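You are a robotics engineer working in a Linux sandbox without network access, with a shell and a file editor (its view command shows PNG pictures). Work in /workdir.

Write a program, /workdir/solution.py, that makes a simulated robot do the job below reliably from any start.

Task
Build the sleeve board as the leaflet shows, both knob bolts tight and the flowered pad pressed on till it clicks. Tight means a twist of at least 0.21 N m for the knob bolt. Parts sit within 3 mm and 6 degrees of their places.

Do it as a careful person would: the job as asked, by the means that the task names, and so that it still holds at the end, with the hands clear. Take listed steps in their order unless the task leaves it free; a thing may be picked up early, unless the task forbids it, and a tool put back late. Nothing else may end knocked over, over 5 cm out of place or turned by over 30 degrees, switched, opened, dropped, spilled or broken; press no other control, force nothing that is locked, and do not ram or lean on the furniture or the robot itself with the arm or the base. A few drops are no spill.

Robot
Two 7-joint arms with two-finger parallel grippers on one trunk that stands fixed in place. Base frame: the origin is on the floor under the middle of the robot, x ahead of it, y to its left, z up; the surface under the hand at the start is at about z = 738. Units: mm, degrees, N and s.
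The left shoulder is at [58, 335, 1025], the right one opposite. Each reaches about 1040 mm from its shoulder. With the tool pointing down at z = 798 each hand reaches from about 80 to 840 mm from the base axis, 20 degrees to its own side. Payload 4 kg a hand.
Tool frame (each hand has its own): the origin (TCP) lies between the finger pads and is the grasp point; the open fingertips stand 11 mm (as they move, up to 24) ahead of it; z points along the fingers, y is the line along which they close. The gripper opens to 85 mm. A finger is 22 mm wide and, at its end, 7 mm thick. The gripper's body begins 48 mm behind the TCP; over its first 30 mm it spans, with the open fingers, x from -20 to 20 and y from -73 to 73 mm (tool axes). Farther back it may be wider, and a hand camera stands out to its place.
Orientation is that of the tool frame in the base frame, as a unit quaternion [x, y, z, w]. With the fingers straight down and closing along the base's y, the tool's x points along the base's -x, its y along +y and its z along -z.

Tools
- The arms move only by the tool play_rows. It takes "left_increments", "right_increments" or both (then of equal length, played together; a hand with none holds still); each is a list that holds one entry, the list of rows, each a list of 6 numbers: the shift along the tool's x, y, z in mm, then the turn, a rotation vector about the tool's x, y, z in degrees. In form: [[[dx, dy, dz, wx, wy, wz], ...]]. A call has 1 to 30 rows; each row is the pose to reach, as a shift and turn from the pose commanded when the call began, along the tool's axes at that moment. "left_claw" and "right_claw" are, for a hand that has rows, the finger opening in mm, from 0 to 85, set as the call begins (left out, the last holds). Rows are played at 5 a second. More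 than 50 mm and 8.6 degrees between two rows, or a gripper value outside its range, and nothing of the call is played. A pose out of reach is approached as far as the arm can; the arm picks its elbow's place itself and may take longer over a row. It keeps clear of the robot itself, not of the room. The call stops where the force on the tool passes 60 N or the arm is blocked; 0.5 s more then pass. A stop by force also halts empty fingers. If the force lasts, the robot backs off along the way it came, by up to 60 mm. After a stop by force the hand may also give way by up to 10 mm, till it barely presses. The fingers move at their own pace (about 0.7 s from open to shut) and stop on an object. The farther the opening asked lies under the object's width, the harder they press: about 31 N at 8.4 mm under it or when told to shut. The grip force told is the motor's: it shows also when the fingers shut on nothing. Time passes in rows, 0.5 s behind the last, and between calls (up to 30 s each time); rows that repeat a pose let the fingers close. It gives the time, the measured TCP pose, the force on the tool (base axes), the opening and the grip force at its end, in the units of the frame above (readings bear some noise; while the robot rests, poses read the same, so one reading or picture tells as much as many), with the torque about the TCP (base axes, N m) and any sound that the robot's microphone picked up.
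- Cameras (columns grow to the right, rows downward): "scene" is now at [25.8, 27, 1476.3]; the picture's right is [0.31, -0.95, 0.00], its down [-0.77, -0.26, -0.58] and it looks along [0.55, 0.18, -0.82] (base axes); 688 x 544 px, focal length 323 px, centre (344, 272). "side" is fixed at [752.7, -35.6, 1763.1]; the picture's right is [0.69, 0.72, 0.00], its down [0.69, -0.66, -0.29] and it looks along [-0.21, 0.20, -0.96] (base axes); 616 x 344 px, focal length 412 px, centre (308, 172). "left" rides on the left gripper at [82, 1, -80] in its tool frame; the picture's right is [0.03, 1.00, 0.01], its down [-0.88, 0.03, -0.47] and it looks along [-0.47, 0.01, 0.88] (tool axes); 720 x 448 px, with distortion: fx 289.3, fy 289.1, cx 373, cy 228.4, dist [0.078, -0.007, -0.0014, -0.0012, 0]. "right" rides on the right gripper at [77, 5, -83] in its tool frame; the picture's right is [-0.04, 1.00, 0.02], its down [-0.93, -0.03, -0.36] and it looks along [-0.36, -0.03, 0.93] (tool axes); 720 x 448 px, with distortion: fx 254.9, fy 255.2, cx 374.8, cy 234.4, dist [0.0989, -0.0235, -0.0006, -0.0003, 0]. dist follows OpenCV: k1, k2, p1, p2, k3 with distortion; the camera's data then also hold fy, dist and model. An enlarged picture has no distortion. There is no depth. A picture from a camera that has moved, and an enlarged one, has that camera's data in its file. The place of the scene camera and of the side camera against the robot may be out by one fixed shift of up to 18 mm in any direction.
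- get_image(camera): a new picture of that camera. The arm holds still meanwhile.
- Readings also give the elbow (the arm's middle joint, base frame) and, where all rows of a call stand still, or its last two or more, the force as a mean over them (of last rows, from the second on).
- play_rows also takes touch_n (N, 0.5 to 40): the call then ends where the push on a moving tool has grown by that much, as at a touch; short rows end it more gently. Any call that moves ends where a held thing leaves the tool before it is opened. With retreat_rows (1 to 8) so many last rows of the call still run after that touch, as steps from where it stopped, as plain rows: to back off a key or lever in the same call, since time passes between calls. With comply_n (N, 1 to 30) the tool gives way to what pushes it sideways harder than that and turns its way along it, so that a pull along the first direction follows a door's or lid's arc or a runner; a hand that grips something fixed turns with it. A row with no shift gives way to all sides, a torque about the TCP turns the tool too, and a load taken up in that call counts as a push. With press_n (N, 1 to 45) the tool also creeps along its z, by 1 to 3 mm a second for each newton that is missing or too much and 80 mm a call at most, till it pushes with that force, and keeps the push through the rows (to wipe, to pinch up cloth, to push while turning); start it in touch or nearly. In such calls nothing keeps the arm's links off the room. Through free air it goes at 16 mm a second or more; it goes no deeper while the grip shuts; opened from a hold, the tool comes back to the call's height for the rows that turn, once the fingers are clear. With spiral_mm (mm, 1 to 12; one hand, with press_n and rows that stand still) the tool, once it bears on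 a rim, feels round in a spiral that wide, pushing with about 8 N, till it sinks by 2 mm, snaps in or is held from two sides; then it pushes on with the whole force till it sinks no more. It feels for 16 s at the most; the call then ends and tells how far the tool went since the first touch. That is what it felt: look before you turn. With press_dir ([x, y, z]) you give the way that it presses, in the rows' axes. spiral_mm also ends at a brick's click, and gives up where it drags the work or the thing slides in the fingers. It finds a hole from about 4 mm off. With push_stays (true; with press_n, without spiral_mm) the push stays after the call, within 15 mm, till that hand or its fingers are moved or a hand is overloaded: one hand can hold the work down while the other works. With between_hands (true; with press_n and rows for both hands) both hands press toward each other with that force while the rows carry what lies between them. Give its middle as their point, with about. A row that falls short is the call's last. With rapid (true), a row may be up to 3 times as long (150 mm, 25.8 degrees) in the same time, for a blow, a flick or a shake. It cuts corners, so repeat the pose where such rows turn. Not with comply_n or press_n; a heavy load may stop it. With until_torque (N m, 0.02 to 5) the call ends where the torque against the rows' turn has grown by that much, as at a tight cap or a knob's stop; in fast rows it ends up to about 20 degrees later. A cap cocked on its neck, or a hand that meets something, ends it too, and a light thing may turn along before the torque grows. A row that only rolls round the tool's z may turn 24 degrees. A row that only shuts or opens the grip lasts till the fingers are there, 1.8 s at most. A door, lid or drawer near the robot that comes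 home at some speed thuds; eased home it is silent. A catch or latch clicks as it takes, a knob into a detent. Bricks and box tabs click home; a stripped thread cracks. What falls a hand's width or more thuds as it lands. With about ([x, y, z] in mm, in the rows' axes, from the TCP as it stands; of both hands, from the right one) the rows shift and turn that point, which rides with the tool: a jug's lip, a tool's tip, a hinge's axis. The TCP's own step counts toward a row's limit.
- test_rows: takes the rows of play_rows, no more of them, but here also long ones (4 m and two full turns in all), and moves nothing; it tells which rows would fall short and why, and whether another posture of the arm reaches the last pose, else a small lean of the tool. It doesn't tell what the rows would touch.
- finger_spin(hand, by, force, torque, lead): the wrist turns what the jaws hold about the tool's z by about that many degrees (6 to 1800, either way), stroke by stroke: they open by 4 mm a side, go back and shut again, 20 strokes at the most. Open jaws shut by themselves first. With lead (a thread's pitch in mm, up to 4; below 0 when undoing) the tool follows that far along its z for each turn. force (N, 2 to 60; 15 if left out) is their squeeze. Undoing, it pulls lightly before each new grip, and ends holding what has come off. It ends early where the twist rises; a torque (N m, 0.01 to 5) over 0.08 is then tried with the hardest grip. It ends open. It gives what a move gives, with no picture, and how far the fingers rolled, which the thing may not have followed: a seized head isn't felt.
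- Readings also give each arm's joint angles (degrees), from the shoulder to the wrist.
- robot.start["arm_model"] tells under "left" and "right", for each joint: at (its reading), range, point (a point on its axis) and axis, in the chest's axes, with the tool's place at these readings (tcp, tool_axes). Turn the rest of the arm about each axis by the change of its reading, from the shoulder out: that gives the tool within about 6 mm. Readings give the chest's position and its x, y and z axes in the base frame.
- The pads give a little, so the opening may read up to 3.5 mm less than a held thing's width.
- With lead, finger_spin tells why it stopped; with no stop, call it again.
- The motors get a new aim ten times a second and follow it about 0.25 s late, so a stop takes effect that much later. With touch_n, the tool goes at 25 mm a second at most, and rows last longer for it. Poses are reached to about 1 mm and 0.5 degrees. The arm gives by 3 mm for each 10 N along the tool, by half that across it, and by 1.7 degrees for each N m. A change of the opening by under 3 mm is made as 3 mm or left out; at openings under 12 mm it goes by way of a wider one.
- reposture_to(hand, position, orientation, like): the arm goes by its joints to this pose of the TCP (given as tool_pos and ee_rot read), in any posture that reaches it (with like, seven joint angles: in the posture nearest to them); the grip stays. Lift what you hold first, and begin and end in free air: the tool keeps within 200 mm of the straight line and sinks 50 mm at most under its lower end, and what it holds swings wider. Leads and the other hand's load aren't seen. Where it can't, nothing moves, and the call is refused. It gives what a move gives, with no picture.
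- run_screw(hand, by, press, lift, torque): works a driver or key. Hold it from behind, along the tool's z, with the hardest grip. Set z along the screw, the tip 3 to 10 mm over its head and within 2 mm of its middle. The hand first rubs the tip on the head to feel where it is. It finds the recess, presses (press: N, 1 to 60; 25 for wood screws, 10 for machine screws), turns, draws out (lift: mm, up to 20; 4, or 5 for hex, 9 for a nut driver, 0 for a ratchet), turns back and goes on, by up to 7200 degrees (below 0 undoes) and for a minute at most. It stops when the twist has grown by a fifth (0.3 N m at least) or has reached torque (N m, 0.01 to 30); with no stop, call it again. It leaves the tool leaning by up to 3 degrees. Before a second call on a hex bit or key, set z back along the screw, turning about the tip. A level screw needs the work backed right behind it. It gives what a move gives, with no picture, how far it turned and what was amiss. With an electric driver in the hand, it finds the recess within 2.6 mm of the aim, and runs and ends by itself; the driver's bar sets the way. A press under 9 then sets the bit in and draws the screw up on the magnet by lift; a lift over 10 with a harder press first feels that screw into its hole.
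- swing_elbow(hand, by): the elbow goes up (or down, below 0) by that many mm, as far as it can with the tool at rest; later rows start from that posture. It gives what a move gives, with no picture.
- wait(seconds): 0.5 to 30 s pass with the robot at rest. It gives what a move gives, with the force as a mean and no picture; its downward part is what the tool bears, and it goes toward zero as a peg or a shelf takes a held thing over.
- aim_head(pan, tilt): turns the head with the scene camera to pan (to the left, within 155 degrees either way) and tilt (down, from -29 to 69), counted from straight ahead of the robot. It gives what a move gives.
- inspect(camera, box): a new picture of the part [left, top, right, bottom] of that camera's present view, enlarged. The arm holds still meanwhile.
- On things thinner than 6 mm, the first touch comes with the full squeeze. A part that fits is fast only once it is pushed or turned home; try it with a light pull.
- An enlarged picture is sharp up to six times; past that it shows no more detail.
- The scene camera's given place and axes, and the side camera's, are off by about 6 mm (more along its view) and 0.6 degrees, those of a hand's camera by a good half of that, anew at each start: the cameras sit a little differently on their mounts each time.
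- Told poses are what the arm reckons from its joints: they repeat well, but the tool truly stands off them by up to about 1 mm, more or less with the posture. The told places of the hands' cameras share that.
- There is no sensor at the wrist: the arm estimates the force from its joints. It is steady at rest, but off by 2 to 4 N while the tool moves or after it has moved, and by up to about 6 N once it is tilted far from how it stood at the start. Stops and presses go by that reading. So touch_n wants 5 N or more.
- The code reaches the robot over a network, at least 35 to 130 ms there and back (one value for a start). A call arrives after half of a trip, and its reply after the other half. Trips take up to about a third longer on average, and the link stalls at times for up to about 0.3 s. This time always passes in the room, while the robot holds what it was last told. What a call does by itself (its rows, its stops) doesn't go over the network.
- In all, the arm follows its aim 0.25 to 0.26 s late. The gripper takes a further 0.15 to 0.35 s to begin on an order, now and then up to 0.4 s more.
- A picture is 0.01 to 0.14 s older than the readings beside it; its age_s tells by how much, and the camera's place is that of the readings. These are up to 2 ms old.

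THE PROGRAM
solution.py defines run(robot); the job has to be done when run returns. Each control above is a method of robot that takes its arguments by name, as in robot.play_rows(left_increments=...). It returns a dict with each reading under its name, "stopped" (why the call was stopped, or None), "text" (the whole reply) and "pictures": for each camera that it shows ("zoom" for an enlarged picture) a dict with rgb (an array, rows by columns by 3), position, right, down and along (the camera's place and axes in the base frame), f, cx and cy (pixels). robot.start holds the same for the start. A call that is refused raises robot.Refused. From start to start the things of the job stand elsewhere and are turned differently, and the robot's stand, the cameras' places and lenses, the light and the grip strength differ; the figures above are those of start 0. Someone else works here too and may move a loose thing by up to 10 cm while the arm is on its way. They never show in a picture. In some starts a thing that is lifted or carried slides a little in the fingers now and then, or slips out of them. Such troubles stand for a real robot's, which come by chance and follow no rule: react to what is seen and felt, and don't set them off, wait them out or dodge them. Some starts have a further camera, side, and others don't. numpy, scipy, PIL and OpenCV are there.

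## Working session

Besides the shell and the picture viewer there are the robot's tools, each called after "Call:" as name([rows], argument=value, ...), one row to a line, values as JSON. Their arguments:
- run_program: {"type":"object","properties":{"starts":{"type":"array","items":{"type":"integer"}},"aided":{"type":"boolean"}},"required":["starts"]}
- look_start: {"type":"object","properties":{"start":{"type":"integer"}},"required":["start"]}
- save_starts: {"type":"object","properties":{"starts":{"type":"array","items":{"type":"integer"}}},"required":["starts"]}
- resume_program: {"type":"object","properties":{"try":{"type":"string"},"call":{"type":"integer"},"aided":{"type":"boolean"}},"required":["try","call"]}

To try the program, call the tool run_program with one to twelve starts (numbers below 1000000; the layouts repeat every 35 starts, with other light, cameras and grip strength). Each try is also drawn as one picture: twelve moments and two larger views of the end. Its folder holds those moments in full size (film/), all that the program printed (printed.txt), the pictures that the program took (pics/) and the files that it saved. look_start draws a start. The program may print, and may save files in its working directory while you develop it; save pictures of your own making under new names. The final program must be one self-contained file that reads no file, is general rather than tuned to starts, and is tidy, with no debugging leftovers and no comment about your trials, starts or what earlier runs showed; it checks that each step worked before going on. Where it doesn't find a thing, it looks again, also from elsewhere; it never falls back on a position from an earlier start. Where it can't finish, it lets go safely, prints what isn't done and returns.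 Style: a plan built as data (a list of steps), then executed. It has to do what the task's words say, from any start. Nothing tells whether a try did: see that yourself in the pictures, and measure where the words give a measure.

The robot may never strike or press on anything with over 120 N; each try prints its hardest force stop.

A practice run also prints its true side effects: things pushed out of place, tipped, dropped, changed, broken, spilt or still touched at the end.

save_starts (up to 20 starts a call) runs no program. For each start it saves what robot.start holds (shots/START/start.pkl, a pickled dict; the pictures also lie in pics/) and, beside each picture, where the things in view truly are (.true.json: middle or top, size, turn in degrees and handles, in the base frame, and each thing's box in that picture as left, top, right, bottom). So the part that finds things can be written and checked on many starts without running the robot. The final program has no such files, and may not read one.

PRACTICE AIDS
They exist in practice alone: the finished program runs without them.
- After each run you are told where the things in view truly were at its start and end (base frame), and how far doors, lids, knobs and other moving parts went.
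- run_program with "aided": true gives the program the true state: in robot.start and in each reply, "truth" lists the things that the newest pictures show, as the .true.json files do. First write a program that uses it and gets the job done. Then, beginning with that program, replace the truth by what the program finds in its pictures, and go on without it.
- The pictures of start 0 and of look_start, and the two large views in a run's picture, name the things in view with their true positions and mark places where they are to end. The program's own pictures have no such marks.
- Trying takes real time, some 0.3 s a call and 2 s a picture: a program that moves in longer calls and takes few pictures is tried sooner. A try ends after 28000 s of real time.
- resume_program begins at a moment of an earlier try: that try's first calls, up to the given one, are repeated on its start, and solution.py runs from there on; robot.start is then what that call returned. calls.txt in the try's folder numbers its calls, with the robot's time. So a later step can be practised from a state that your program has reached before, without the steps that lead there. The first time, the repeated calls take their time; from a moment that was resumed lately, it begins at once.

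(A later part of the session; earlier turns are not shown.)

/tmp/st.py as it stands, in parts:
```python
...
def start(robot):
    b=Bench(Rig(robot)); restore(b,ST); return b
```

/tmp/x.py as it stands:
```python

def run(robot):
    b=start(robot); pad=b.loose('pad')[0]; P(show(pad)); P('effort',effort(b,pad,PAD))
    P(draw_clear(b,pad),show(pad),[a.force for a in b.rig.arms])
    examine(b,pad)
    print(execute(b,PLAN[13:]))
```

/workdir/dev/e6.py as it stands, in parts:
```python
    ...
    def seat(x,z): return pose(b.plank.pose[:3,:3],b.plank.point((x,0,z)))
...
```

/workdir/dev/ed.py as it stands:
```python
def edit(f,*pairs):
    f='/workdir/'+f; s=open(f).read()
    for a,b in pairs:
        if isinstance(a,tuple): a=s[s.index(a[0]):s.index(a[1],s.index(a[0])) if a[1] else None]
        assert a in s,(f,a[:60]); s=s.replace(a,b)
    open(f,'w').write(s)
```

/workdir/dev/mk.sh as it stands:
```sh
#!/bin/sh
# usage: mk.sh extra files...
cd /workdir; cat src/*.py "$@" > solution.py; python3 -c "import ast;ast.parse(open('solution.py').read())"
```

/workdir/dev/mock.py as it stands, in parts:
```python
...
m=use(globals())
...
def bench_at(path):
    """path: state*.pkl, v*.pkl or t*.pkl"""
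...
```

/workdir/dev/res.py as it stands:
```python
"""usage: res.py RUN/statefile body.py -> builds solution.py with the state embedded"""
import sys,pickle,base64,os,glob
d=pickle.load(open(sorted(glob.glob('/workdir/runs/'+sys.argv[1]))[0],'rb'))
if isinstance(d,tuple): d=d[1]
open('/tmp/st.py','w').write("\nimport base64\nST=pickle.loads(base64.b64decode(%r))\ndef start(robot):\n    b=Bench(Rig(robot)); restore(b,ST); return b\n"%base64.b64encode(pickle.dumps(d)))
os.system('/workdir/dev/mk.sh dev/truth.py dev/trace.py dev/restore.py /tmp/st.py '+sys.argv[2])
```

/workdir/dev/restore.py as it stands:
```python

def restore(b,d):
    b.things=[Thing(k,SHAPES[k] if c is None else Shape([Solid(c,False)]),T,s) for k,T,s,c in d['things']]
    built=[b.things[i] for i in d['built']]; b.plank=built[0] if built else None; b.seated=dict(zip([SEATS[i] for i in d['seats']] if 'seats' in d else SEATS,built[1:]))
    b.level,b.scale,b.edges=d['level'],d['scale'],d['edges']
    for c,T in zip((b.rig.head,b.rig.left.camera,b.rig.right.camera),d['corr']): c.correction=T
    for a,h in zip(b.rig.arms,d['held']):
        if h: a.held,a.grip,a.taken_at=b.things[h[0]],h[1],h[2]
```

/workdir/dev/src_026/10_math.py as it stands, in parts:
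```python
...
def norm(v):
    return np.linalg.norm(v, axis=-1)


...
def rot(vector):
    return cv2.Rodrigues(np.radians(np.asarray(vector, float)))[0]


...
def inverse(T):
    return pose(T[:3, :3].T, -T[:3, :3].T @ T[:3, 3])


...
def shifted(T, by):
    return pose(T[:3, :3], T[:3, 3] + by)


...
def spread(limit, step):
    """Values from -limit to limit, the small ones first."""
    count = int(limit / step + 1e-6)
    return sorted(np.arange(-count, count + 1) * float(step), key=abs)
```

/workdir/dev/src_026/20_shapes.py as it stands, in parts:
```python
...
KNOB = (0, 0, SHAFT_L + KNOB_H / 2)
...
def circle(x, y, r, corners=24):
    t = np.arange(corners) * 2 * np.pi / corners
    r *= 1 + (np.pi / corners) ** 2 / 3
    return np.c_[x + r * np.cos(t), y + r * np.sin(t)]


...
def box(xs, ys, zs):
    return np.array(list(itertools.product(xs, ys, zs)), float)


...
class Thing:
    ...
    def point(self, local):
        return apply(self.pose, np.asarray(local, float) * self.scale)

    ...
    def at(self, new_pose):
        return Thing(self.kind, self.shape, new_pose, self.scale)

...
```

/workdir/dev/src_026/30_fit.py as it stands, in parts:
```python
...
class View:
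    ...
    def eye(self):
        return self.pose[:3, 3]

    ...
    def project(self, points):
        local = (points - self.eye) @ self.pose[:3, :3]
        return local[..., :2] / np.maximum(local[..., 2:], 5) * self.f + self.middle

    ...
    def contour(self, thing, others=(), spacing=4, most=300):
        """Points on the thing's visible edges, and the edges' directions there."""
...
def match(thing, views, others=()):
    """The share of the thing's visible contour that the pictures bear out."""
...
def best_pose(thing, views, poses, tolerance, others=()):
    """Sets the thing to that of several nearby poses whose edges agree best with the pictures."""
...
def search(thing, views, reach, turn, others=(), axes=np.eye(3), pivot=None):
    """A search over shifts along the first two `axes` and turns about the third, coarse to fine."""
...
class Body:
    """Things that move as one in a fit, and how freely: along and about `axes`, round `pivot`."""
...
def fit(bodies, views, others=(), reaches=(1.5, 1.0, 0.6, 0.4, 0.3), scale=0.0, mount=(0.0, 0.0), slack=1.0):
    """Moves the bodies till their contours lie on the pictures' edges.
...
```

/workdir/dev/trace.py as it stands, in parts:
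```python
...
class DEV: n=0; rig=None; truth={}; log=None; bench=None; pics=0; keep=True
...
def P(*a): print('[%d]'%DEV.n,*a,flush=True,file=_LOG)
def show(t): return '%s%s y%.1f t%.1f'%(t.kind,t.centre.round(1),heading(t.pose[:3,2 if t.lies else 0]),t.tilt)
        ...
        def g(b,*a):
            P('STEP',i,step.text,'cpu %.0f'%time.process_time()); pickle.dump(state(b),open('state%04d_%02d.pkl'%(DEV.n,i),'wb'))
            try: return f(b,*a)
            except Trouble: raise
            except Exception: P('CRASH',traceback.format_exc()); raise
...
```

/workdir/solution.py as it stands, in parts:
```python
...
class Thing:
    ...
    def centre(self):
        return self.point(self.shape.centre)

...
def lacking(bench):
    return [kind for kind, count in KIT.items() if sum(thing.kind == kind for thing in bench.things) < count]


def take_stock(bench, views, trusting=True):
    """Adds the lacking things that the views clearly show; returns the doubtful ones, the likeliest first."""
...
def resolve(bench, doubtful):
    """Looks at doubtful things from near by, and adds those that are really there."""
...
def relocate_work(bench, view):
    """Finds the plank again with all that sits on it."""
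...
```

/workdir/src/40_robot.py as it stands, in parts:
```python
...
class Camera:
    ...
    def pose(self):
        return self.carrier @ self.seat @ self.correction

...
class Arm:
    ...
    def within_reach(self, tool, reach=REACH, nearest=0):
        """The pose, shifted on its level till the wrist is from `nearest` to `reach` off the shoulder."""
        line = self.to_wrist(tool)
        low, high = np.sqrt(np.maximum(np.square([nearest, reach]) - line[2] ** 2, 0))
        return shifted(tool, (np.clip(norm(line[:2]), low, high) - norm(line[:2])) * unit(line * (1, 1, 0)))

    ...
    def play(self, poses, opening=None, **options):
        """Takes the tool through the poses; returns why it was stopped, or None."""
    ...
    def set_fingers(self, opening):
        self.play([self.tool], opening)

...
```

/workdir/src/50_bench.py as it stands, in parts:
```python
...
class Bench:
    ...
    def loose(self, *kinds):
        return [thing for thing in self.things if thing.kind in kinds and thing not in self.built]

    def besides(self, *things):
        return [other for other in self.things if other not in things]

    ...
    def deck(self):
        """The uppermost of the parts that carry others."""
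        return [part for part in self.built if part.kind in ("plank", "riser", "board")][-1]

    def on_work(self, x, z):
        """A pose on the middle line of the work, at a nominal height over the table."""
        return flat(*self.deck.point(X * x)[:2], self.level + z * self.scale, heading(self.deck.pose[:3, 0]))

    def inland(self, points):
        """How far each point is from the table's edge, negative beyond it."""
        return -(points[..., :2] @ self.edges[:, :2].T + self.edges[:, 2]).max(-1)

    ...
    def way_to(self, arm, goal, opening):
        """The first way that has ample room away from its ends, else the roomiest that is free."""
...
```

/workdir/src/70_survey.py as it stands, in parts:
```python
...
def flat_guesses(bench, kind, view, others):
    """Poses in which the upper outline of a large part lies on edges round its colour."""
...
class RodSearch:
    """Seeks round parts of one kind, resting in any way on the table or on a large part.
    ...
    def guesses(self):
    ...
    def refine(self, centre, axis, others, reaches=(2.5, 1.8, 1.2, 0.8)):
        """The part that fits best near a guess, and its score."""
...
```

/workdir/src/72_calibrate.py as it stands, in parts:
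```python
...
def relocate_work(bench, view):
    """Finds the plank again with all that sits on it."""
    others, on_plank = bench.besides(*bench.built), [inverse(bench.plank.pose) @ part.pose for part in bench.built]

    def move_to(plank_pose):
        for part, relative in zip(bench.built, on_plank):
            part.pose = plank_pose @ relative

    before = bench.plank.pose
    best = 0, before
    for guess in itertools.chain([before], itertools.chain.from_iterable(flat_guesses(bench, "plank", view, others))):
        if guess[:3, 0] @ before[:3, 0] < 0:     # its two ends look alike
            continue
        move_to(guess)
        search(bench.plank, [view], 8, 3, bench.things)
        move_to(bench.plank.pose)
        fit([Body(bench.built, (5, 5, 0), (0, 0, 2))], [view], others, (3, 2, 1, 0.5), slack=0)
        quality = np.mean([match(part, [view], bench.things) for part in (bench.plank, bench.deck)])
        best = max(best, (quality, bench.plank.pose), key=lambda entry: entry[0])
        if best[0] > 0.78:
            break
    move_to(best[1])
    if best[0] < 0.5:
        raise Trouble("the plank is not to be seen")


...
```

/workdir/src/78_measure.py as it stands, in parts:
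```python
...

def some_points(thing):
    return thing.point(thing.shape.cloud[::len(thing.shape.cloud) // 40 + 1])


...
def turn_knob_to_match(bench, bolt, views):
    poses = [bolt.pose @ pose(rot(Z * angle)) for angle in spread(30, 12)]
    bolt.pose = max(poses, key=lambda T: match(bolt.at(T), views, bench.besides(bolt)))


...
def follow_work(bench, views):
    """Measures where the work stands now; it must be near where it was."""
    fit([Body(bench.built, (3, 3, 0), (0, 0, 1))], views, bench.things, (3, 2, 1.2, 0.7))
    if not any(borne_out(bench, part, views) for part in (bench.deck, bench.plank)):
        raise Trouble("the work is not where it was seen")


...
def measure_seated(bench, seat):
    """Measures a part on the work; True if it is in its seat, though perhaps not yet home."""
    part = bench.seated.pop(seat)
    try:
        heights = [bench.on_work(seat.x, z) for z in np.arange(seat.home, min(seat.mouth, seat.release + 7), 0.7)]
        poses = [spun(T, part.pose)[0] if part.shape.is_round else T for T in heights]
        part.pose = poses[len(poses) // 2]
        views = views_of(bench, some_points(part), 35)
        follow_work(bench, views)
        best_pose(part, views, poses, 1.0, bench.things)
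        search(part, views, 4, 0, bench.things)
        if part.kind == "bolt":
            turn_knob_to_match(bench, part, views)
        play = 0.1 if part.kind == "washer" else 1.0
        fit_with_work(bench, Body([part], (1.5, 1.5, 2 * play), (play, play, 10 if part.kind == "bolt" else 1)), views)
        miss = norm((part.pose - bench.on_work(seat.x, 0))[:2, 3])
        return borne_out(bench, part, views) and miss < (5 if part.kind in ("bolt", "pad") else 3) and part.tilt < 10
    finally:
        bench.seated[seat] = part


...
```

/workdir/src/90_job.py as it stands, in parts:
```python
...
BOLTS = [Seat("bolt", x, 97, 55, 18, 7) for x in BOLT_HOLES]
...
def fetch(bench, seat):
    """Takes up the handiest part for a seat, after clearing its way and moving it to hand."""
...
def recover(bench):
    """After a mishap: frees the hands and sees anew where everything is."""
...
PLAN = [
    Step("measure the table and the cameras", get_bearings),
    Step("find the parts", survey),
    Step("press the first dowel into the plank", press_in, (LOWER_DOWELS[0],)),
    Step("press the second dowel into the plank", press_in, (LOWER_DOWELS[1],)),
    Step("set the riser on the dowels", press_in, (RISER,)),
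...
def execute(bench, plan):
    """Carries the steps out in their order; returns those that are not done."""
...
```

```bash
cd /workdir && head -12 runs/027_start109/log.txt | cut -c1-200; python3 dev/sum.py 027
```

```text
[3] pad[471.2 290.2 749. ] y78.6 t0.1
[3] effort 7.111204329113461
[10]   push [10  4] [-0.7  2.1 -0.1] -0.1,0.0,-0.8:-1,1,-0 0.0,0.1,-2.0:-2,2,1 0.0,0.1,-2.1:-2,3,4 0.7,0.0,-1.7:-4,2,2
[16] True pad[458.2 353.4 749. ] y80.1 t0.1 [array([-2. ,  0. , -0.6]), array([1.6, 0. , 0.2])]
[19]   locate pad[458.7 352.5 749. ] y80.2 t0.1  m0.82 0.62 0.89 0.92
[19] STEP 13 press the pad on till it clicks cpu 2
[23]   locate pad[459.8 352.7 749.1] y80.0 t0.1  m0.83 0.67 0.87 0.93
[30] picked pad left cost 0.4 lean 0 open 54.7 of 53.4 F 35.4 
[36]   measure_grip pad[528.1  83.9 872.3] y-100.6 t1.7  m0.86 0.84 0.97 0.79
[36]    grip change [-0.69 -0.15 -0.92] [ 1.46  0.07 -0.06] plank [ 0.23 -1.26  0.  ] open 54.7
[40]   measure_grip pad[529.   82.4 858.7] y-101.2 t0.7  m0.82 0.78 0.95 0.76
[40]    grip change [-0.03  0.44  0.12] [ 0.76  0.14 -0.1 ] plank [-0.07  0.05  0.  ] open 54.7
== 027_start109
p2/10:4N e82
13@19 e83 padL0.4/0 g86 g82 !'heard: snap'] p9/9:14N s79 0.4,-0.1 p2/8:20N =-0.3 p2/8:18N =-0.2 p2/8:22N =-0.3
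14@104
```

```bash
cd /workdir && ls runs/026_start112/state* | xargs -n1 basename | tr '\n' ' '; cat > dev/drop.py <<'E'

def drop_test(robot,seat,frac,go_on=False):
    b=start(robot); t=fetch(b,seat); arm=t.arm
    above=shifted(t.goal, Z * (seat.mouth - seat.release + 22)) @ inverse(arm.grip)
    way=b.way_to(arm,arm.within_reach(above),arm.opening)
    k=min(range(len(way)),key=lambda i:abs(norm((way[i]-above)[:2,3])-frac))
    arm.play(way[:k+1]); P('dropping',show(arm.held)); arm.held=None; arm.set_fingers(85)
    try: recover(b)
    except Trouble as e: print(e)
    if go_on: print(execute(b,[s for s in PLAN if s.seats==(seat,)]))
E
(cat dev/drop.py; echo "def run(robot): drop_test(robot,RISER,70)") > /tmp/x.py; python3 dev/res.py '026_start112/state*_04*' /tmp/x.py
```

```text
state0003_00.pkl state0057_01.pkl state0077_02.pkl state0125_03.pkl state0182_04.pkl state0235_05.pkl state0296_06.pkl state0369_07.pkl state0430_08.pkl state0460_09.pkl state0494_10.pkl state0566_11.pkl state0637_12.pkl state0726_13.pkl state0813_14.pkl 
```

```bash
cd /workdir && dev/mk.sh dev/truth.py dev/trace.py; cat > /tmp/a.py <<'E'
from mock import *
b,vs,d=bench_at('026_start122/stock0076.pkl')
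ds=take_stock(b,vs); print([(t.kind,t.centre.round()) for t in ds]); resolve(b,ds[:2]); print(lacking(b))
relocate_work(b,vs[0])
E
dev/py /tmp/a.py 2>&1 | tail -3; python3 -m pyflakes solution.py 2>&1 | head -5
```

```text
  File "/workdir/src/72_calibrate.py", line 117, in relocate_work
    raise Trouble("the plank is not to be seen")
sol.Trouble: the plank is not to be seen
python3.13: No module named pyflakes
```

```bash
cd /workdir && sed -i 's/^relocate_work.*//; s/^ds=/relocate_work(b,vs[0]); ds=/' /tmp/a.py; dev/py /tmp/a.py 2>&1 | tail -3
```

```text
[('bolt', array([ 734., -249.,  750.])), ('dowel', array([715.,  72., 757.])), ('bolt', array([685., 419., 751.])), ('dowel', array([519., 105., 769.])), ('dowel', array([517.,  81., 771.]))]
['dowel', 'bolt']
```

Call:
run_program(starts=[157,154,131,136,134,110])

```text
start 157: the program ran to its end; ended at 1468 s after 886 calls; force stops 0; side effects: none; picture: runs/028_start157/film.png
truly, at the start (base frame, mm): base plank middle [652.0, 139.0, 748.0], turned -87.0 degrees; riser block middle [670.0, 387.0, 769.0], turned 177.0 degrees; tapered board middle [762.0, 150.0, 751.0], turned -94.0 degrees; dowel middle [714.0, 73.0, 756.0], turned -49.0 degrees; dowel middle [532.0, -29.0, 759.0], turned -83.0 degrees; dowel middle [590.0, -69.0, 759.0], turned 118.0 degrees; dowel middle [794.0, -118.0, 759.0], turned 111.0 degrees; washer middle [641.0, -160.0, 782.0], turned 94.0 degrees; washer middle [652.0, -228.0, 782.0], turned -70.0 degrees; flowered pad middle [531.0, 90.0, 748.0], turned -76.0 degrees; knob bolt middle [736.0, -246.0, 749.0], turned 147.0 degrees; knob bolt middle [705.0, -363.0, 749.0], turned 65.0 degrees; hardware stand middle [646.0, -194.0, 763.0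], turned -81.0 degrees
truly, at the end (base frame, mm): base plank middle [651.0, 141.0, 748.0], turned -87.0 degrees; riser block middle [647.0, 222.0, 787.0], turned -87.0 degrees; tapered board middle [651.0, 140.0, 828.0], turned -87.0 degrees; dowel middle [646.0, 258.0, 763.0], turned -9.0 degrees; dowel middle [645.0, 258.0, 809.0], turned -83.0 degrees; dowel middle [650.0, 165.0, 763.0], turned 112.0 degrees; dowel middle [650.0, 164.0, 809.0], turned 112.0 degrees; washer middle [644.0, 288.0, 833.0], turned 91.0 degrees; washer middle [647.0, 228.0, 833.0], turned -58.0 degrees; flowered pad middle [654.0, 81.0, 841.0], turned -87.0 degrees; knob bolt middle [647.0, 229.0, 798.0], turned 166.0 degrees; knob bolt middle [644.0, 288.0, 798.0], turned 177.0 degrees
The sleeve board is built.

start 154: the program ran to its end; ended at 1388 s after 836 calls; force stops 0; side effects: none; picture: runs/028_start154/film.png
truly, at the start (base frame, mm): base plank middle [476.0, 15.0, 740.0], turned -100.0 degrees; riser block middle [468.0, 339.0, 760.0], turned 153.0 degrees; tapered board middle [612.0, 20.0, 743.0], turned -92.0 degrees; dowel middle [517.0, -99.0, 750.0], turned -88.0 degrees; dowel middle [311.0, 10.0, 750.0], turned 62.0 degrees; dowel middle [534.0, -290.0, 750.0], turned 36.0 degrees; dowel middle [542.0, -258.0, 750.0], turned 88.0 degrees; washer middle [431.0, -226.0, 772.0], turned -106.0 degrees; washer middle [420.0, -290.0, 772.0], turned -95.0 degrees; flowered pad middle [376.0, 2.0, 740.0], turned -96.0 degrees; knob bolt middle [410.0, -484.0, 741.0], turned -79.0 degrees; knob bolt middle [313.0, -160.0, 741.0], turned -11.0 degrees; hardware stand middle [426.0, -258.0, 754.0], turned -100.0 degrees; leaflet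 middle [842.0, 6.0, 854.0], turned -87.0 degrees
truly, at the end (base frame, mm): base plank middle [477.0, 14.0, 740.0], turned -100.0 degrees; riser block middle [490.0, 90.0, 776.0], turned -100.0 degrees; tapered board middle [478.0, 15.0, 815.0], turned -100.0 degrees; dowel middle [481.0, 37.0, 797.0], turned -88.0 degrees; dowel middle [496.0, 124.0, 797.0], turned 62.0 degrees; dowel middle [496.0, 124.0, 754.0], turned 78.0 degrees; dowel middle [481.0, 38.0, 754.0], turned 87.0 degrees; washer middle [501.0, 151.0, 820.0], turned -106.0 degrees; washer middle [491.0, 97.0, 820.0], turned -95.0 degrees; flowered pad middle [468.0, -40.0, 827.0], turned -100.0 degrees; knob bolt middle [501.0, 151.0, 787.0], turned -140.0 degrees; knob bolt middle [491.0, 97.0, 787.0], turned -4.0 degrees
The sleeve board is built.

start 131: the program ran to its end; ended at 1478 s after 886 calls; force stops 0; side effects: none; picture: runs/028_start131/film.png
truly, at the start (base frame, mm): base plank middle [501.0, 100.0, 745.0], turned -105.0 degrees; riser block middle [515.0, 400.0, 765.0], turned 48.0 degrees; tapered board middle [697.0, 128.0, 748.0], turned -97.0 degrees; dowel middle [568.0, -248.0, 756.0], turned 19.0 degrees; dowel middle [465.0, -71.0, 773.0], turned 128.0 degrees; dowel middle [540.0, -314.0, 756.0], turned 145.0 degrees; dowel middle [556.0, -275.0, 756.0], turned -146.0 degrees; washer middle [417.0, -223.0, 778.0], turned 94.0 degrees; washer middle [410.0, -289.0, 778.0], turned -92.0 degrees; flowered pad middle [367.0, 63.0, 745.0], turned 82.0 degrees; knob bolt middle [625.0, 41.0, 753.0], turned -173.0 degrees; knob bolt middle [440.0, -139.0, 746.0], turned 169.0 degrees; hardware stand middle [414.0, -256.0, 760.0],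 turned -96.0 degrees
truly, at the end (base frame, mm): base plank middle [499.0, 100.0, 745.0], turned -104.0 degrees; riser block middle [518.0, 177.0, 783.0], turned -104.0 degrees; tapered board middle [499.0, 100.0, 823.0], turned -104.0 degrees; dowel middle [505.0, 123.0, 805.0], turned 39.0 degrees; dowel middle [526.0, 212.0, 760.0], turned 150.0 degrees; dowel middle [504.0, 124.0, 760.0], turned 176.0 degrees; dowel middle [527.0, 212.0, 805.0], turned -25.0 degrees; washer middle [533.0, 240.0, 828.0], turned 108.0 degrees; washer middle [519.0, 184.0, 828.0], turned -63.0 degrees; flowered pad middle [485.0, 44.0, 836.0], turned -104.0 degrees; knob bolt middle [534.0, 240.0, 794.0], turned -96.0 degrees; knob bolt middle [520.0, 184.0, 794.0], turned -133.0 degrees
The sleeve board is built.

start 136: the program ran to its end; ended at 1280 s after 769 calls; force stops 0; side effects: none; picture: runs/028_start136/film.png
truly, at the start (base frame, mm): base plank middle [459.0, 131.0, 745.0], turned -83.0 degrees; riser block middle [484.0, 443.0, 766.0], turned -49.0 degrees; tapered board middle [624.0, 92.0, 748.0], turned 86.0 degrees; dowel middle [464.0, -121.0, 756.0], turned -106.0 degrees; dowel middle [497.0, 35.0, 773.0], turned 124.0 degrees; dowel middle [471.0, -45.0, 773.0], turned 13.0 degrees; dowel middle [463.0, 4.0, 773.0], turned 128.0 degrees; washer middle [454.0, -201.0, 779.0], turned -96.0 degrees; washer middle [460.0, -269.0, 779.0], turned -93.0 degrees; flowered pad middle [295.0, 135.0, 745.0], turned -86.0 degrees; knob bolt middle [628.0, -165.0, 746.0], turned -103.0 degrees; knob bolt middle [333.0, -173.0, 746.0], turned -115.0 degrees; hardware stand middle [457.0, -235.0, 760.0], turned -85.0 degrees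; leaflet middle [775.0, 208.0, 873.0], turned -90.0 degrees
truly, at the end (base frame, mm): base plank middle [454.0, 132.0, 745.0], turned -82.0 degrees; riser block middle [443.0, 211.0, 783.0], turned -83.0 degrees; tapered board middle [452.0, 131.0, 824.0], turned -83.0 degrees; dowel middle [450.0, 155.0, 805.0], turned -103.0 degrees; dowel middle [438.0, 247.0, 760.0], turned 118.0 degrees; dowel middle [438.0, 247.0, 805.0], turned 15.0 degrees; dowel middle [450.0, 156.0, 760.0], turned 143.0 degrees; washer middle [434.0, 276.0, 829.0], turned -101.0 degrees; washer middle [442.0, 218.0, 829.0], turned -65.0 degrees; flowered pad middle [459.0, 74.0, 836.0], turned -83.0 degrees; knob bolt middle [442.0, 218.0, 794.0], turned 103.0 degrees; knob bolt middle [434.0, 276.0, 794.0], turned -33.0 degrees
The sleeve board is built.

start 134: the program ran to its end; ended at 1501 s after 835 calls; force stops 0; side effects: none; picture: runs/028_start134/film.png
truly, at the start (base frame, mm): base plank middle [620.0, 149.0, 743.0], turned -84.0 degrees; riser block middle [601.0, 495.0, 763.0], turned -118.0 degrees; tapered board middle [816.0, 245.0, 746.0], turned -98.0 degrees; dowel middle [680.0, 8.0, 771.0], turned -49.0 degrees; dowel middle [634.0, 127.0, 771.0], turned 73.0 degrees; dowel middle [801.0, -183.0, 753.0], turned 137.0 degrees; dowel middle [513.0, -164.0, 753.0], turned -84.0 degrees; washer middle [669.0, -124.0, 776.0], turned -91.0 degrees; washer middle [659.0, -191.0, 776.0], turned -121.0 degrees; flowered pad middle [517.0, 55.0, 743.0], turned -86.0 degrees; knob bolt middle [899.0, -61.0, 744.0], turned -106.0 degrees; knob bolt middle [737.0, -334.0, 743.0], turned 137.0 degrees; hardware stand middle [664.0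, -157.0, 757.0], turned -98.0 degrees
truly, at the end (base frame, mm): base plank middle [618.0, 150.0, 743.0], turned -84.0 degrees; riser block middle [610.0, 229.0, 780.0], turned -84.0 degrees; tapered board middle [619.0, 149.0, 821.0], turned -84.0 degrees; dowel middle [615.0, 173.0, 757.0], turned -38.0 degrees; dowel middle [606.0, 264.0, 757.0], turned 51.0 degrees; dowel middle [616.0, 173.0, 802.0], turned 167.0 degrees; dowel middle [607.0, 264.0, 802.0], turned -82.0 degrees; washer middle [603.0, 294.0, 826.0], turned -94.0 degrees; washer middle [610.0, 236.0, 826.0], turned -115.0 degrees; flowered pad middle [625.0, 92.0, 833.0], turned -84.0 degrees; knob bolt middle [609.0, 236.0, 792.0], turned 25.0 degrees; knob bolt middle [603.0, 294.0, 792.0], turned 61.0 degrees
The sleeve board is built.

start 110: the program ran to its end; ended at 1402 s after 836 calls; force stops 0; side effects: none; picture: runs/028_start110/film.png
truly, at the start (base frame, mm): base plank middle [658.0, 72.0, 756.0], turned -100.0 degrees; riser block middle [759.0, 446.0, 777.0], turned 28.0 degrees; tapered board middle [798.0, 51.0, 759.0], turned 86.0 degrees; dowel middle [697.0, -128.0, 767.0], turned -172.0 degrees; dowel middle [610.0, -371.0, 767.0], turned -124.0 degrees; dowel middle [553.0, 79.0, 784.0], turned -62.0 degrees; dowel middle [552.0, 8.0, 784.0], turned -88.0 degrees; washer middle [637.0, -238.0, 790.0], turned 89.0 degrees; washer middle [622.0, -304.0, 790.0], turned 99.0 degrees; flowered pad middle [552.0, 118.0, 756.0], turned -94.0 degrees; knob bolt middle [469.0, -285.0, 757.0], turned 151.0 degrees; knob bolt middle [508.0, -115.0, 757.0], turned 66.0 degrees; hardware stand middle [630.0, -272.0, 771.0], turned -102.0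 degrees
truly, at the end (base frame, mm): base plank middle [658.0, 72.0, 756.0], turned -99.0 degrees; riser block middle [672.0, 152.0, 794.0], turned -99.0 degrees; tapered board middle [660.0, 72.0, 835.0], turned -99.0 degrees; dowel middle [678.0, 187.0, 817.0], turned -172.0 degrees; dowel middle [663.0, 96.0, 817.0], turned 36.0 degrees; dowel middle [663.0, 96.0, 771.0], turned -54.0 degrees; dowel middle [678.0, 187.0, 771.0], turned -87.0 degrees; washer middle [683.0, 217.0, 841.0], turned 85.0 degrees; washer middle [674.0, 159.0, 841.0], turned -120.0 degrees; flowered pad middle [651.0, 14.0, 848.0], turned -99.0 degrees; knob bolt middle [683.0, 216.0, 806.0], turned 0.0 degrees; knob bolt middle [673.0, 158.0, 806.0], turned 48.0 degrees
The sleeve board is built.
```

```bash
cd /workdir; cp -r src dev/src_028; cat > dev/odd.py <<'E'
"""only the steps with something odd"""
import sys,re,subprocess
for l in subprocess.run(['python3','/workdir/dev/sum.py',sys.argv[1]],capture_output=True,text=True).stdout.split('\n'):
    w=l.split()
    if not w: continue
    k=w[0].split('@')[0]; l=l.replace("!'heard: snap']",'snap')
    ms=[int(x[1:]) for x in w if re.fullmatch(r'[egsc]\d\d',x)]
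    odd=l.startswith('==') or re.search('TROUBLE|CRASH|NOWAY|!|NO|~',l) or min(ms,default=99)<(50 if k in('10','11') else 65) or len([x for x in w if re.match(r'p\d',x)])>(4 if k=='13' else 2) or k=='12' and sys.argv[2:] or any(not -2.2<float(x[1:])<0.7 for x in w if re.match('=[-0-9]',x))
    if odd: print(l[:520])
E
python3 dev/odd.py 028 all; grep -h END runs/028*/log.txt
```

```text
== 028_start110
7@382 e99 ~boaL3.6/30 e98 boaL0.3/0 g99 (d2) g98 p16/16:-1N s97 0.0,0.1 p2/8:24N =-0.2
12@643 s92 1.1,5.0 spin1000 s96 1.1,2.0 spin800 s93 1.2,0.2 spin169T spin60 s95 1.5,-0.4 s88 1.1,4.7 spin800 s99 1.3,2.4 spin780 s91 1.6,0.3 spin382T spin60 s92 0.9,-0.0
== 028_start131
7@378 e80 ~bolR0.3/10 e99 boaL0.5/0 g99 g99 p16/17:2N s93 0.0,-0.1 p3/9:23N =-0.4
10@522 e73 ~bolL0.1/20 e77 bolR0.2/40 g65 g66 p5/5:-2N p77/77:0N s92 1.4,5.6
11@603 e82 ~bolR0.9/17 e73 bolL0.1/40 g87 g84 p3/5:10N p1/78:12N p81/79:5N s86 0.3,5.2
12@707 s88 0.9,5.5 spin1030 s87 0.7,2.2 spin1030 s90 0.2,-0.0 spin128T spin60 s98 0.3,-0.3 s91 0.2,5.6 spin890 s88 0.3,3.1 spin1030 s99 0.4,0.5 spin254T spin60 s89 1.0,-0.6
== 028_start134
7@371 e99 ~boaL3.3/15 e99 boaL0.4/0 g99 g99 p16/15:2N s91 0.0,-0.2 p4/9:23N =-0.7
10@507 e83 ~bolR0.4/20 e85 bolL0.6/30 g76 g81 p5/4:-3N p78/76:-1N s93 2.4,4.8
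11@588 e82 ~bolR0.8/50 e70 bolR0.6/30 g77 g75 p5/5:0N p76/76:2N s92 1.3,4.9
12@673 s91 0.6,4.3 spin1030 s96 0.3,1.6 spin913T spin60 s96 1.2,-0.5 s87 0.4,4.5 spin820 s54 2.4,2.0 spin1020 s96 0.9,-0.1 spin104T spin60 s43 1.9,0.3
== 028_start136
10@487 e77 bolL0.1/40 g81 g82 p4/5:1N p76/77:4N s39 4.2,5.6
11@545 e73 bolR1.8/20 g74 g74 p5/5:-3N p78/76:-1N s44 1.7,1.9
12@616 s89 0.5,4.3 spin1030 s44 2.7,1.4 spin966T spin60 s30 NO2.0,0.3 s93 1.7,4.8 spin1030 s63 0.4,2.0 spin966T spin60 s88 0.5,-0.1
== 028_start154
12@656 s93 1.1,4.7 spin1030 s93 0.9,1.9 spin825T spin60 s86 0.8,-0.8 s87 0.7,3.7 spin820 s96 1.4,2.5 spin1030 s98 1.2,0.1 spin27T spin60 s91 1.0,-0.1
13@721 e93 ~padL3.2/8 e92 padL0.4/0 g87 g82 p9/9:12N s76 0.9,1.1 snap p4/10:53N =0.0 p4/10:33N =0.1 p3/9:33N =0.3
== 028_start157
1@56 stock['dowel', 'bolt'] 3 e93 stock['bolt'] 0 stock['bolt'] 1 e18 stock['bolt'] 0 stock['bolt'] 1 e86
12@705 s87 0.4,4.7 spin1020 s86 1.8,2.0 spin776T spin1T s40 1.2,0.6 s80 1.3,4.5 spin810 s90 0.4,2.5 spin982T spin1T s91 0.5,-0.5
[836] END cpu 103 pics 188
[886] END cpu 118 pics 191
[835] END cpu 105 pics 185
[769] END cpu 112 pics 184
[836] END cpu 124 pics 188
[886] END cpu 127 pics 229
```

```bash
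cd /workdir && grep -H "measure_seated bolt" runs/02[568]*/log.txt | awk '{for(i=1;i<=NF;i++) if($i ~ /^m0/ && substr($i,2)<0.65) print}' | cut -c6-130; cat > /tmp/a.py <<'E'
import cv2,numpy as np,glob,re
ims=[]
for r in ('028_start136','028_start134'):
    for l in open(f'/workdir/runs/{r}/log.txt'):
        x=re.match(r'\[(\d+)\]\s+measure_seated bolt.* m(0\.[34])',l)
        if x:
            im=cv2.imread(f'/workdir/runs/{r}/f{int(x[1]):04d}_bolt.jpg'); g=(im[...,1].astype(int)-im[...,[0,2]].max(2)>45)
            row=[]
            for x0 in range(0,im.shape[1]-100,705):
                ys,xs=np.nonzero(g[:,x0:x0+705])
                if len(xs)>5:
                    cx,cy=np.median(xs)+x0,np.median(ys); k=240/max(60,2.2*(np.percentile(xs,95)-np.percentile(xs,5)))
                    row.append(cv2.warpAffine(im,np.array([[k,0,120-k*cx],[0,k,120-k*cy]]),(240,240)))
            ims.append(np.hstack((row+[np.zeros((240,240,3),np.uint8)]*3)[:3]))
ims=ims[:6]
cv2.imwrite('/tmp/o.png',np.vstack([np.hstack(ims[i:i+2]) for i in (0,2,4)]))
E
python3 /tmp/a.py
```

```text
025_start106/log.txt:[724]   measure_seated bolt[547.1 350.2 800.2] y10.8 t0.1  m0.61 0.81 0.51
025_start106/log.txt:[755]   measure_seated bolt[541.7 292.3 799.1] y7.6 t0.1  m0.49 0.63 0.44
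025_start114/log.txt:[726]   measure_seated bolt[534.  155.  797.5] y27.7 t0.3  m0.35 0.56 0.23
026_start109/log.txt:[571]   measure_seated bolt[568.6 288.1 804.5] y-25.4 t0.1  m0.46 0.56 0.37
026_start109/log.txt:[712]   measure_seated bolt[557.5 229.1 801.3] y2.7 t1.1  m0.38 0.33 0.40
026_start119/log.txt:[1242]   measure_seated bolt[464.7 -65.3 791. ] y-15.4 t0.8  m0.09 0.06 0.19 0.03
026_start119/log.txt:[1245]   measure_seated bolt[461.6 -69.3 790.5] y-21.1 t0.6  m0.09 0.10 0.16 0.03
028_start134/log.txt:[719]   measure_seated bolt[606.9 237.2 794.6] y-33.9 t0.6  m0.54 0.61 0.49
028_start134/log.txt:[735]   measure_seated bolt[607.1 236.5 792.9] y-47.4 t0.2  m0.43 0.46 0.40
028_start136/log.txt:[545]   measure_seated bolt[438.4 271.7 800.6] y-16.3 t0.2  m0.39 0.00 0.39 0.00
028_start136/log.txt:[616]   measure_seated bolt[445.9 215.5 796.9] y-24.0 t0.5  m0.44 0.60 0.50 0.29
028_start136/log.txt:[637]   measure_seated bolt[436.3 275.6 796.4] y-53.6 t0.5  m0.44 0.64 0.34
028_start136/log.txt:[646]   measure_seated bolt[437.2 277.3 795.3] y-41.5 t0.2  m0.30 0.45 0.23
028_start136/log.txt:[657]   measure_seated bolt[441.2 218.2 797. ] y-20.3 t0.2  m0.63 0.86 0.51
028_start157/log.txt:[746]   measure_seated bolt[646.1 288.6 798.9] y25.2 t0.7  m0.40 0.40 0.40 0.00Traceback (most recent call last):
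  File "/tmp/a.py", line 16, in <module>
    cv2.imwrite('/tmp/o.png',np.vstack([np.hstack(ims[i:i+2]) for i in (0,2,4)]))
                             ~~~~~~~~~^^^^^^^^^^^^^^^^^^^^^^^^^^^^^^^^^^^^^^^^^^
    return _nx.concatenate(arrs, 0, dtype=dtype, casting=casting)
           ~~~~~~~~~~~~~~~^^^^^^^^^^^^^^^^^^^^^^^^^^^^^^^^^^^^^^^
ValueError: all the input array dimensions except for the concatenation axis must match exactly, but along dimension 1, the array at index 0 has size 1440 and the array at index 2 has size 720
```

View /tmp/o.png

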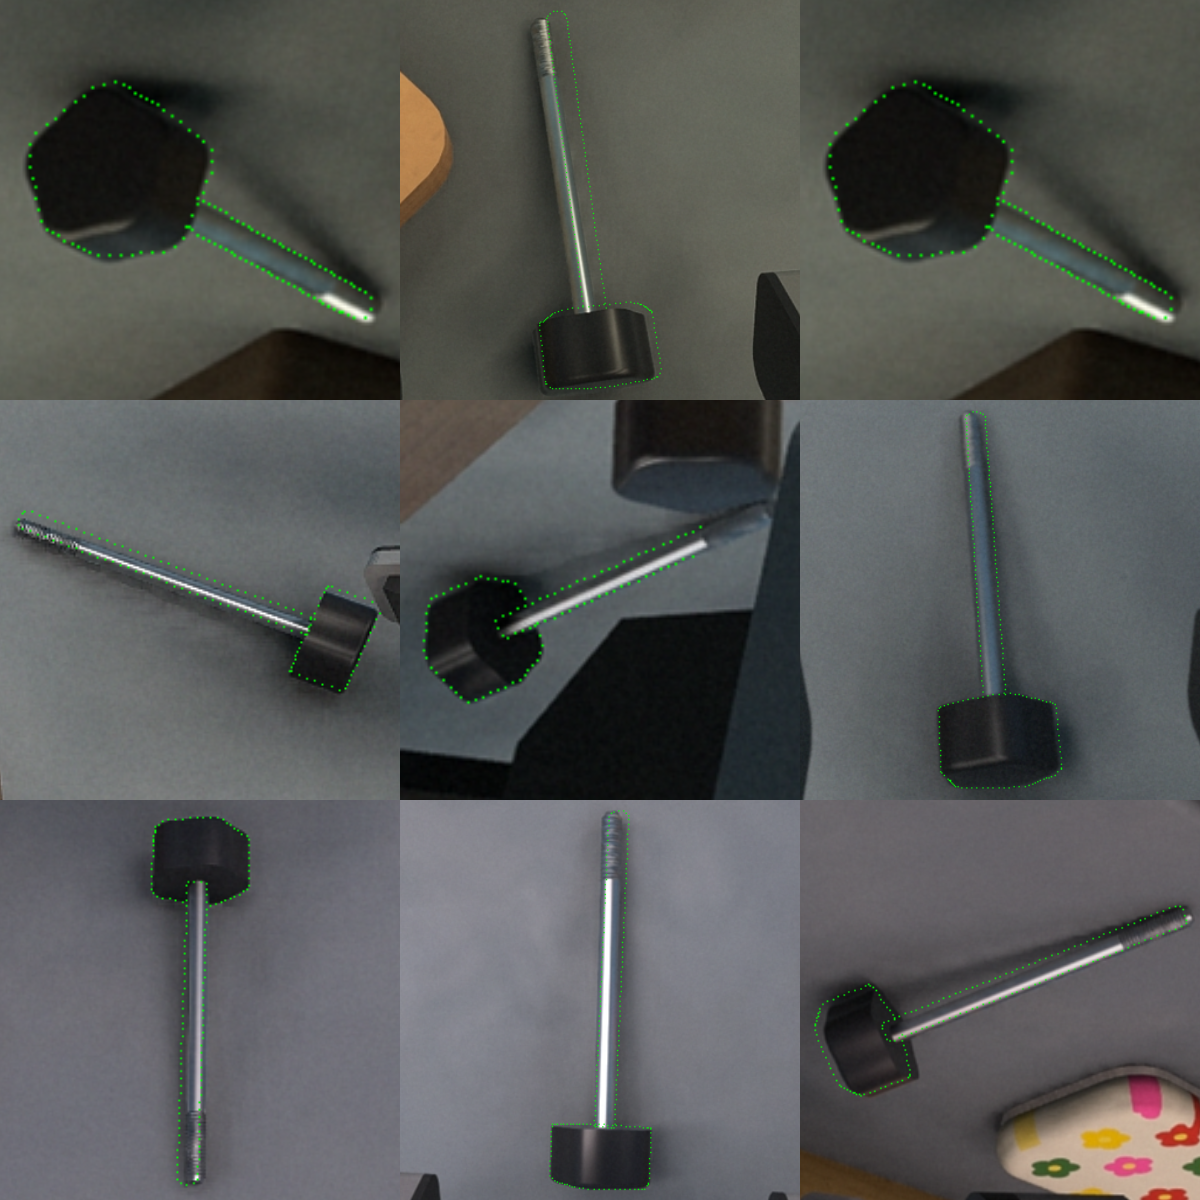

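```bash
cd /workdir && cat > /tmp/e.py <<'E'
from ed import edit
edit('src/78_measure.py',
('''        best_pose(part, views, poses, 1.0, bench.things)
        search(part, views, 4, 0, bench.things)
        if part.kind == "bolt":
            turn_knob_to_match(bench, part, views)
''','''        results = []
        for turn in KNOB_TURNS if part.kind == "bolt" else [np.eye(4)]:
            part.pose = poses[len(poses) // 2] @ turn
            best_pose(part, views, poses @ turn, 1.0, bench.things)
            results.append((search(part, views, 4, 0, bench.things), part.pose))
        part.pose = max(results, key=lambda result: result[0])[1]
'''),
('''    poses = [bolt.pose @ pose(rot(Z * angle)) for angle in spread(30, 12)]
    bolt.pose = max(poses, key''','''    bolt.pose = max(bolt.pose @ KNOB_TURNS, key'''),
('def some_points(','''KNOB_TURNS = np.array([pose(rot(Z * angle)) for angle in range(0, 72, 12)])     # it has five lobes


def some_points('''))
E
dev/py /tmp/e.py; cat > /tmp/a.py <<'E'
from mock import *
import re,time
for r in sorted(glob.glob('/workdir/runs/02[568]*')):
    o=[]
    for l in open(r+'/log.txt'):
        x=re.match(r'\[(\d+)\]\s+measure_seated (bolt)\[(.*?)\] y\S+ t(\S+)\s+m(\S+)',l)
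        if x and (float(x[5])<.86):
            b,vs,d=bench_at(r[14:]+'/v%04d.pkl'%int(x[1])); c=np.array(x[3].split(),float)
            t=min(b.loose(x[2]),key=lambda t:norm(t.centre-c)); seat=min(BOLTS,key=lambda s:norm(b.on_work(s.x,60)[:3,3]-c))
            b.seated[seat]=t; m.views_of=lambda *a:vs
            ok=measure_seated(b,seat)
            o.append('%s>%.2f%s'%(x[5][1:],match(t,vs,b.things),'' if ok else 'NO'))
    print(r[-3:],*o)
E
dev/py /tmp/a.py
```

```text
105 .85>0.87 .81>0.82 .84>0.83 .83>0.82
106 .80>0.79 .61>0.87 .85>0.85 .83>0.84 .49>0.92
107
114 .84>0.84 .85>0.84 .76>0.77 .35>0.86
108 .82>0.83 .84>0.85
109 .46>0.96 .83>0.84 .83>0.86 .38>0.86
112 .82>0.82 .76>0.75 .85>0.85 .83>0.84 .85>0.85
119 .09>0.12NO .09>0.12NO
122
125 .72>0.74
110
131
134 .54>0.93 .43>0.99
136 .39>1.00 .44>0.48 .44>0.91 .30>0.90 .63>0.88
154
157 .40>0.89 .80>0.80
```

```bash
cd /workdir && cat >> dev/mock.py <<'E'
def crops(b,t,vs,size=360,pts=None,pad=20):
    ims=[]
    for v in vs:
        p=v.project(t.point(t.shape.cloud) if pts is None else pts); lo,hi=p.min(0),p.max(0); k=size/(max(hi-lo)+pad); o=size/2-k*(lo+hi)/2
        im=cv2.warpAffine(np.ascontiguousarray(v.rgb[...,::-1]),np.c_[np.eye(2)*k,o],(size,size))
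        for u in {t,*b.built}:
            for x,y in v.project(v.contour(u,b.things)[0])*k+o: cv2.circle(im,(int(round(x)),int(round(y))),1,(0,255,0) if u is t else (0,200,255),-1)
        ims.append(im)
    return np.hstack(ims)
E
cat > /tmp/a.py <<'E'
from mock import *
b,vs,d=bench_at('028_start136/v0616.pkl'); t=b.loose('bolt')[0]; seat=BOLTS[1]; b.seated[seat]=t; m.views_of=lambda *a:vs
p=b.plank.pose.copy(); print(measure_seated(b,seat),b.plank.pose[:3,3]-p[:3,3],[round(match(u,vs,b.things),2) for u in b.built])
cv2.imwrite('/tmp/o.png',crops(b,t,vs,420,t.point(box((-40,40),(-40,40),[95]))))
E
rm /tmp/o.png; dev/py /tmp/a.py; grep "grip change" runs/028_start136/log.txt | sed 's/grip change.*plank//; s/open.*//' | tr -s ' ' | tr '\n' ' '
```

```text
True [-3.21  0.2   0.  ] [0.62, 0.0, 0.0, 0.98, 0.0, 0.0, 0.76, 0.47, 0.6, 0.3, 0.48]
[91] [-0.2 -0.77 0. ]  [95] [-0.1 0.11 0. ]  [140] [0.02 0.2 0. ]  [144] [ 0.01 -0.15 0. ]  [194] [0.52 0.22 0. ]  [198] [-0.08 -0.31 0. ]  [246] [-0.39 0.13 0. ]  [250] [0.15 0.15 0. ]  [314] [0.19 0.61 0. ]  [318] [-0.21 -0.15 0. ]  [376] [-0.06 -1.14 0. ]  [380] [0.02 0.21 0. ]  [433] [0.15 0.26 0. ]  [437] [0.27 0.19 0. ]  [471] [ 1.22 -0.86 0. ]  [474] [-0.19 0.24 0. ]  [505] [-1.9 0.8 0. ]  [508] [-0.1 0.13 0. ]  [563] [ 1.53 -1.31 0. ]  [567] [ 0.27 -0.08 0. ]  [685] [ 0.72 -0.51 0. ]  [689] [ 0.25 -0.21 0. ]  
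```

View /tmp/o.png

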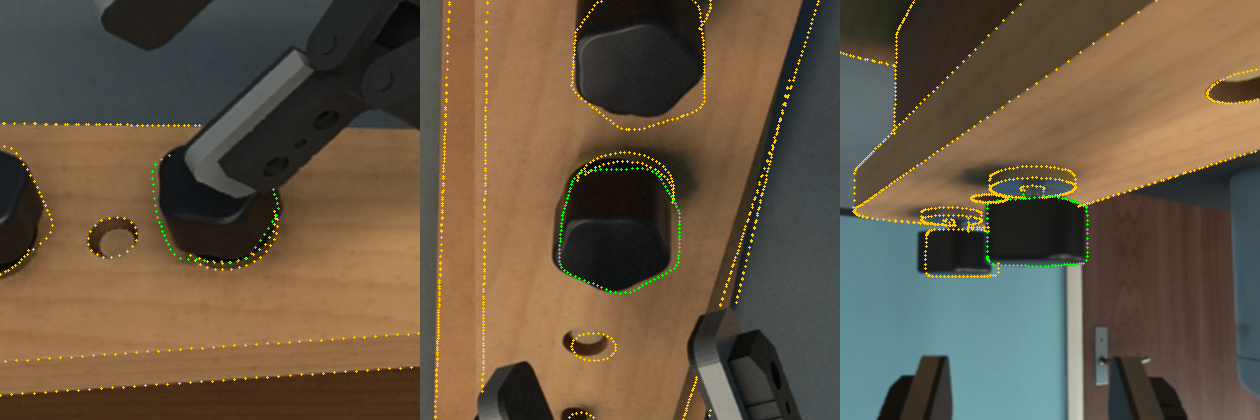

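```bash
cd /workdir && cat > /tmp/e.py <<'E'
from ed import edit
edit('src/50_bench.py',
('''    def inland(self''','''    def move_work(self, part, to):
        """Takes note that the work has moved as a whole, this part of it to that pose."""
        move = to @ inverse(part.pose)
        for member in self.built:
            member.pose = move @ member.pose

    def inland(self'''))
edit('src/78_measure.py',
('''    fit([Body(bench.built, (3, 3, 0)''','''    deck, others = bench.deck.at(bench.deck.pose), bench.besides(bench.deck)
    search(deck, views, 7, 2, others)
    if match(deck, views, others) > match(bench.deck, views, others) + 0.1:
        bench.move_work(bench.deck, deck.pose)
    fit([Body(bench.built, (3, 3, 0)'''))
edit('src/72_calibrate.py',
(('    others, on_plank = ','    if best[0] < 0.5'),'''    plank, others, before = bench.plank, bench.besides(*bench.built), bench.plank.pose
    best = 0, before
    for guess in itertools.chain([before], itertools.chain.from_iterable(flat_guesses(bench, "plank", view, others))):
        if best[0] < 0.78 and guess[:3, 0] @ before[:3, 0] > 0:     # its two ends look alike
            bench.move_work(plank, guess)
            copy = plank.at(guess)
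            search(copy, [view], 8, 3, bench.besides(plank))
            bench.move_work(plank, copy.pose)
            fit([Body(bench.built, (5, 5, 0), (0, 0, 2))], [view], others, (3, 2, 1, 0.5), slack=0)
            quality = np.mean([match(part, [view], bench.things) for part in (plank, bench.deck)])
            best = max(best, (quality, plank.pose), key=lambda entry: entry[0])
    bench.move_work(plank, best[1])
'''))
E
dev/py /tmp/e.py; dev/py /tmp/a.py; grep "rod\|stock\|locate" runs/028_start157/log.txt | head -22 | cut -c1-110
```

```text
True [-3.72 -0.15  0.  ] [0.95, 0.0, 0.0, 0.98, 0.0, 0.0, 0.95, 0.51, 0.75, 0.27, 0.87]
[76]    rod 0.91 washer[ 640.8 -160.6  783.7] y0.0 t1.3
[76]    rod 0.76 washer[ 652.5 -228.8  783.5] y0.0 t2.7
[76]    rod 0.90 dowel[ 793.8 -118.8  759.1] y-0.0 t2.6
[76]    rod 0.83 dowel[590.2 -69.7 759.1] y-0.0 t1.5
[76]    rod 0.72 dowel[532.  -29.7 758.7] y-0.0 t2.6
[76]    rod 0.43 dowel[714.2  71.8 755.9] y-173.7 t44.9
[76]    rod 0.37 dowel[517.   81.4 769.5] y-116.9 t69.5
[76]    rod 0.36 dowel[519.  105.6 769.3] y-118.6 t70.4
[76]    rod 0.79 bolt[ 706.1 -364.8  749.6] y173.4 t82.6
[76] stock board[761.7 149.7 750.8] y-94.3 t0.1 riser[669.9 386.4 768.7] y177.4 t0.1 stand[ 646.3 -194.7  759.
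[82]   locate dowel[713.1  72.6 756.3] y-168.6 t46.3  m0.93 0.93 0.96 0.91
[97] stock | lacking ['bolt'] 0
[113]    rod 0.47 bolt[804.8 368.2 781.7] y-18.4 t124.3
[113] stock | lacking ['bolt'] 1
[118]   locate bolt[794.9 346.5 787. ] y-0.0 t133.1  m0.18 0.09 0.13 0.32
[130] stock | lacking ['bolt'] 0
[145]    rod 0.69 bolt[ 736.8 -245.9  748.6] y-102.2 t82.7
[145] stock | lacking ['bolt'] 1
[149]   locate bolt[ 736.5 -245.7  748.7] y-102.2 t82.2  m0.86 0.85 0.88
[155]   locate dowel[713.4  72.8 758. ] y-168.8 t45.1  m0.75 1.00 0.96 0.26
[214]   locate dowel[589.8 -69.6 758.9] y8.3 t0.0  m0.97 0.94 0.99 1.00
[266]   locate riser[669.7 386.5 768.6] y177.3 t0.1  m0.97 0.98 0.98 0.96
```

```bash
cd /workdir && cat > /tmp/a.py <<'E'
from mock import *
b,vs,d=bench_at('028_start157/stock0076.pkl')
f=m.RodSearch.refine
def g(s,c,a,*k):
    t,sc=f(s,c,a,*k)
    if s.kind=='bolt': print(c.round(),a.round(2),'->',t.point(KNOB).round(),round(t.tilt),round(sc,2))
    return t,sc
m.RodSearch.refine=g
ds=take_stock(b,vs)
t=[t for t in bench_at('028_start157/state*_02.pkl')[0].loose('bolt')][-1]; print('true',t.point(KNOB),t.pose[:3,2])
cv2.imwrite('/tmp/o.png',crops(b,t,vs,360,pad=40))
r=RodSearch(b,'bolt',vs); print(r.refine(t.point(KNOB),t.pose[:3,2],b.things)[1])
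c,a,_=r.guesses(); print(norm(c-t.point(KNOB)).min(), len(c))
E
rm /tmp/o.png; dev/py /tmp/a.py
```

```text
[ 664 -360  755] [-0.99  0.09  0.14] -> [ 662. -360.  755.] 83 0.79
[ 596 -120  755] [-0.96 -0.26  0.14] -> [ 595. -121.  755.] 82 -0.77
[ 672 -108  755] [ 0.91  0.08 -0.41] -> [ 669. -108.  758.] 112 -0.62
[ 688 -532  768] [-0.96 -0.08  0.28] -> [ 683. -537.  769.] 74 0.28
[ 692 -104  754] [ 0.95  0.17 -0.28] -> [ 689. -105.  756.] 106 -0.67
[604 420 755] [-0.99  0.    0.14] -> [601. 414. 753.] 84 -0.67
[ 712 -528  768] [-0.96 -0.08  0.28] -> [ 713. -529.  763.] 77 0.25
true [ 727.27 -288.56  754.66] [-0.21 -0.97  0.14]
[ 727. -289.  755.] [-0.21 -0.97  0.14] -> [ 727. -290.  755.] 82 0.57
0.5689235939521216
0.9772473554607654 159408
```

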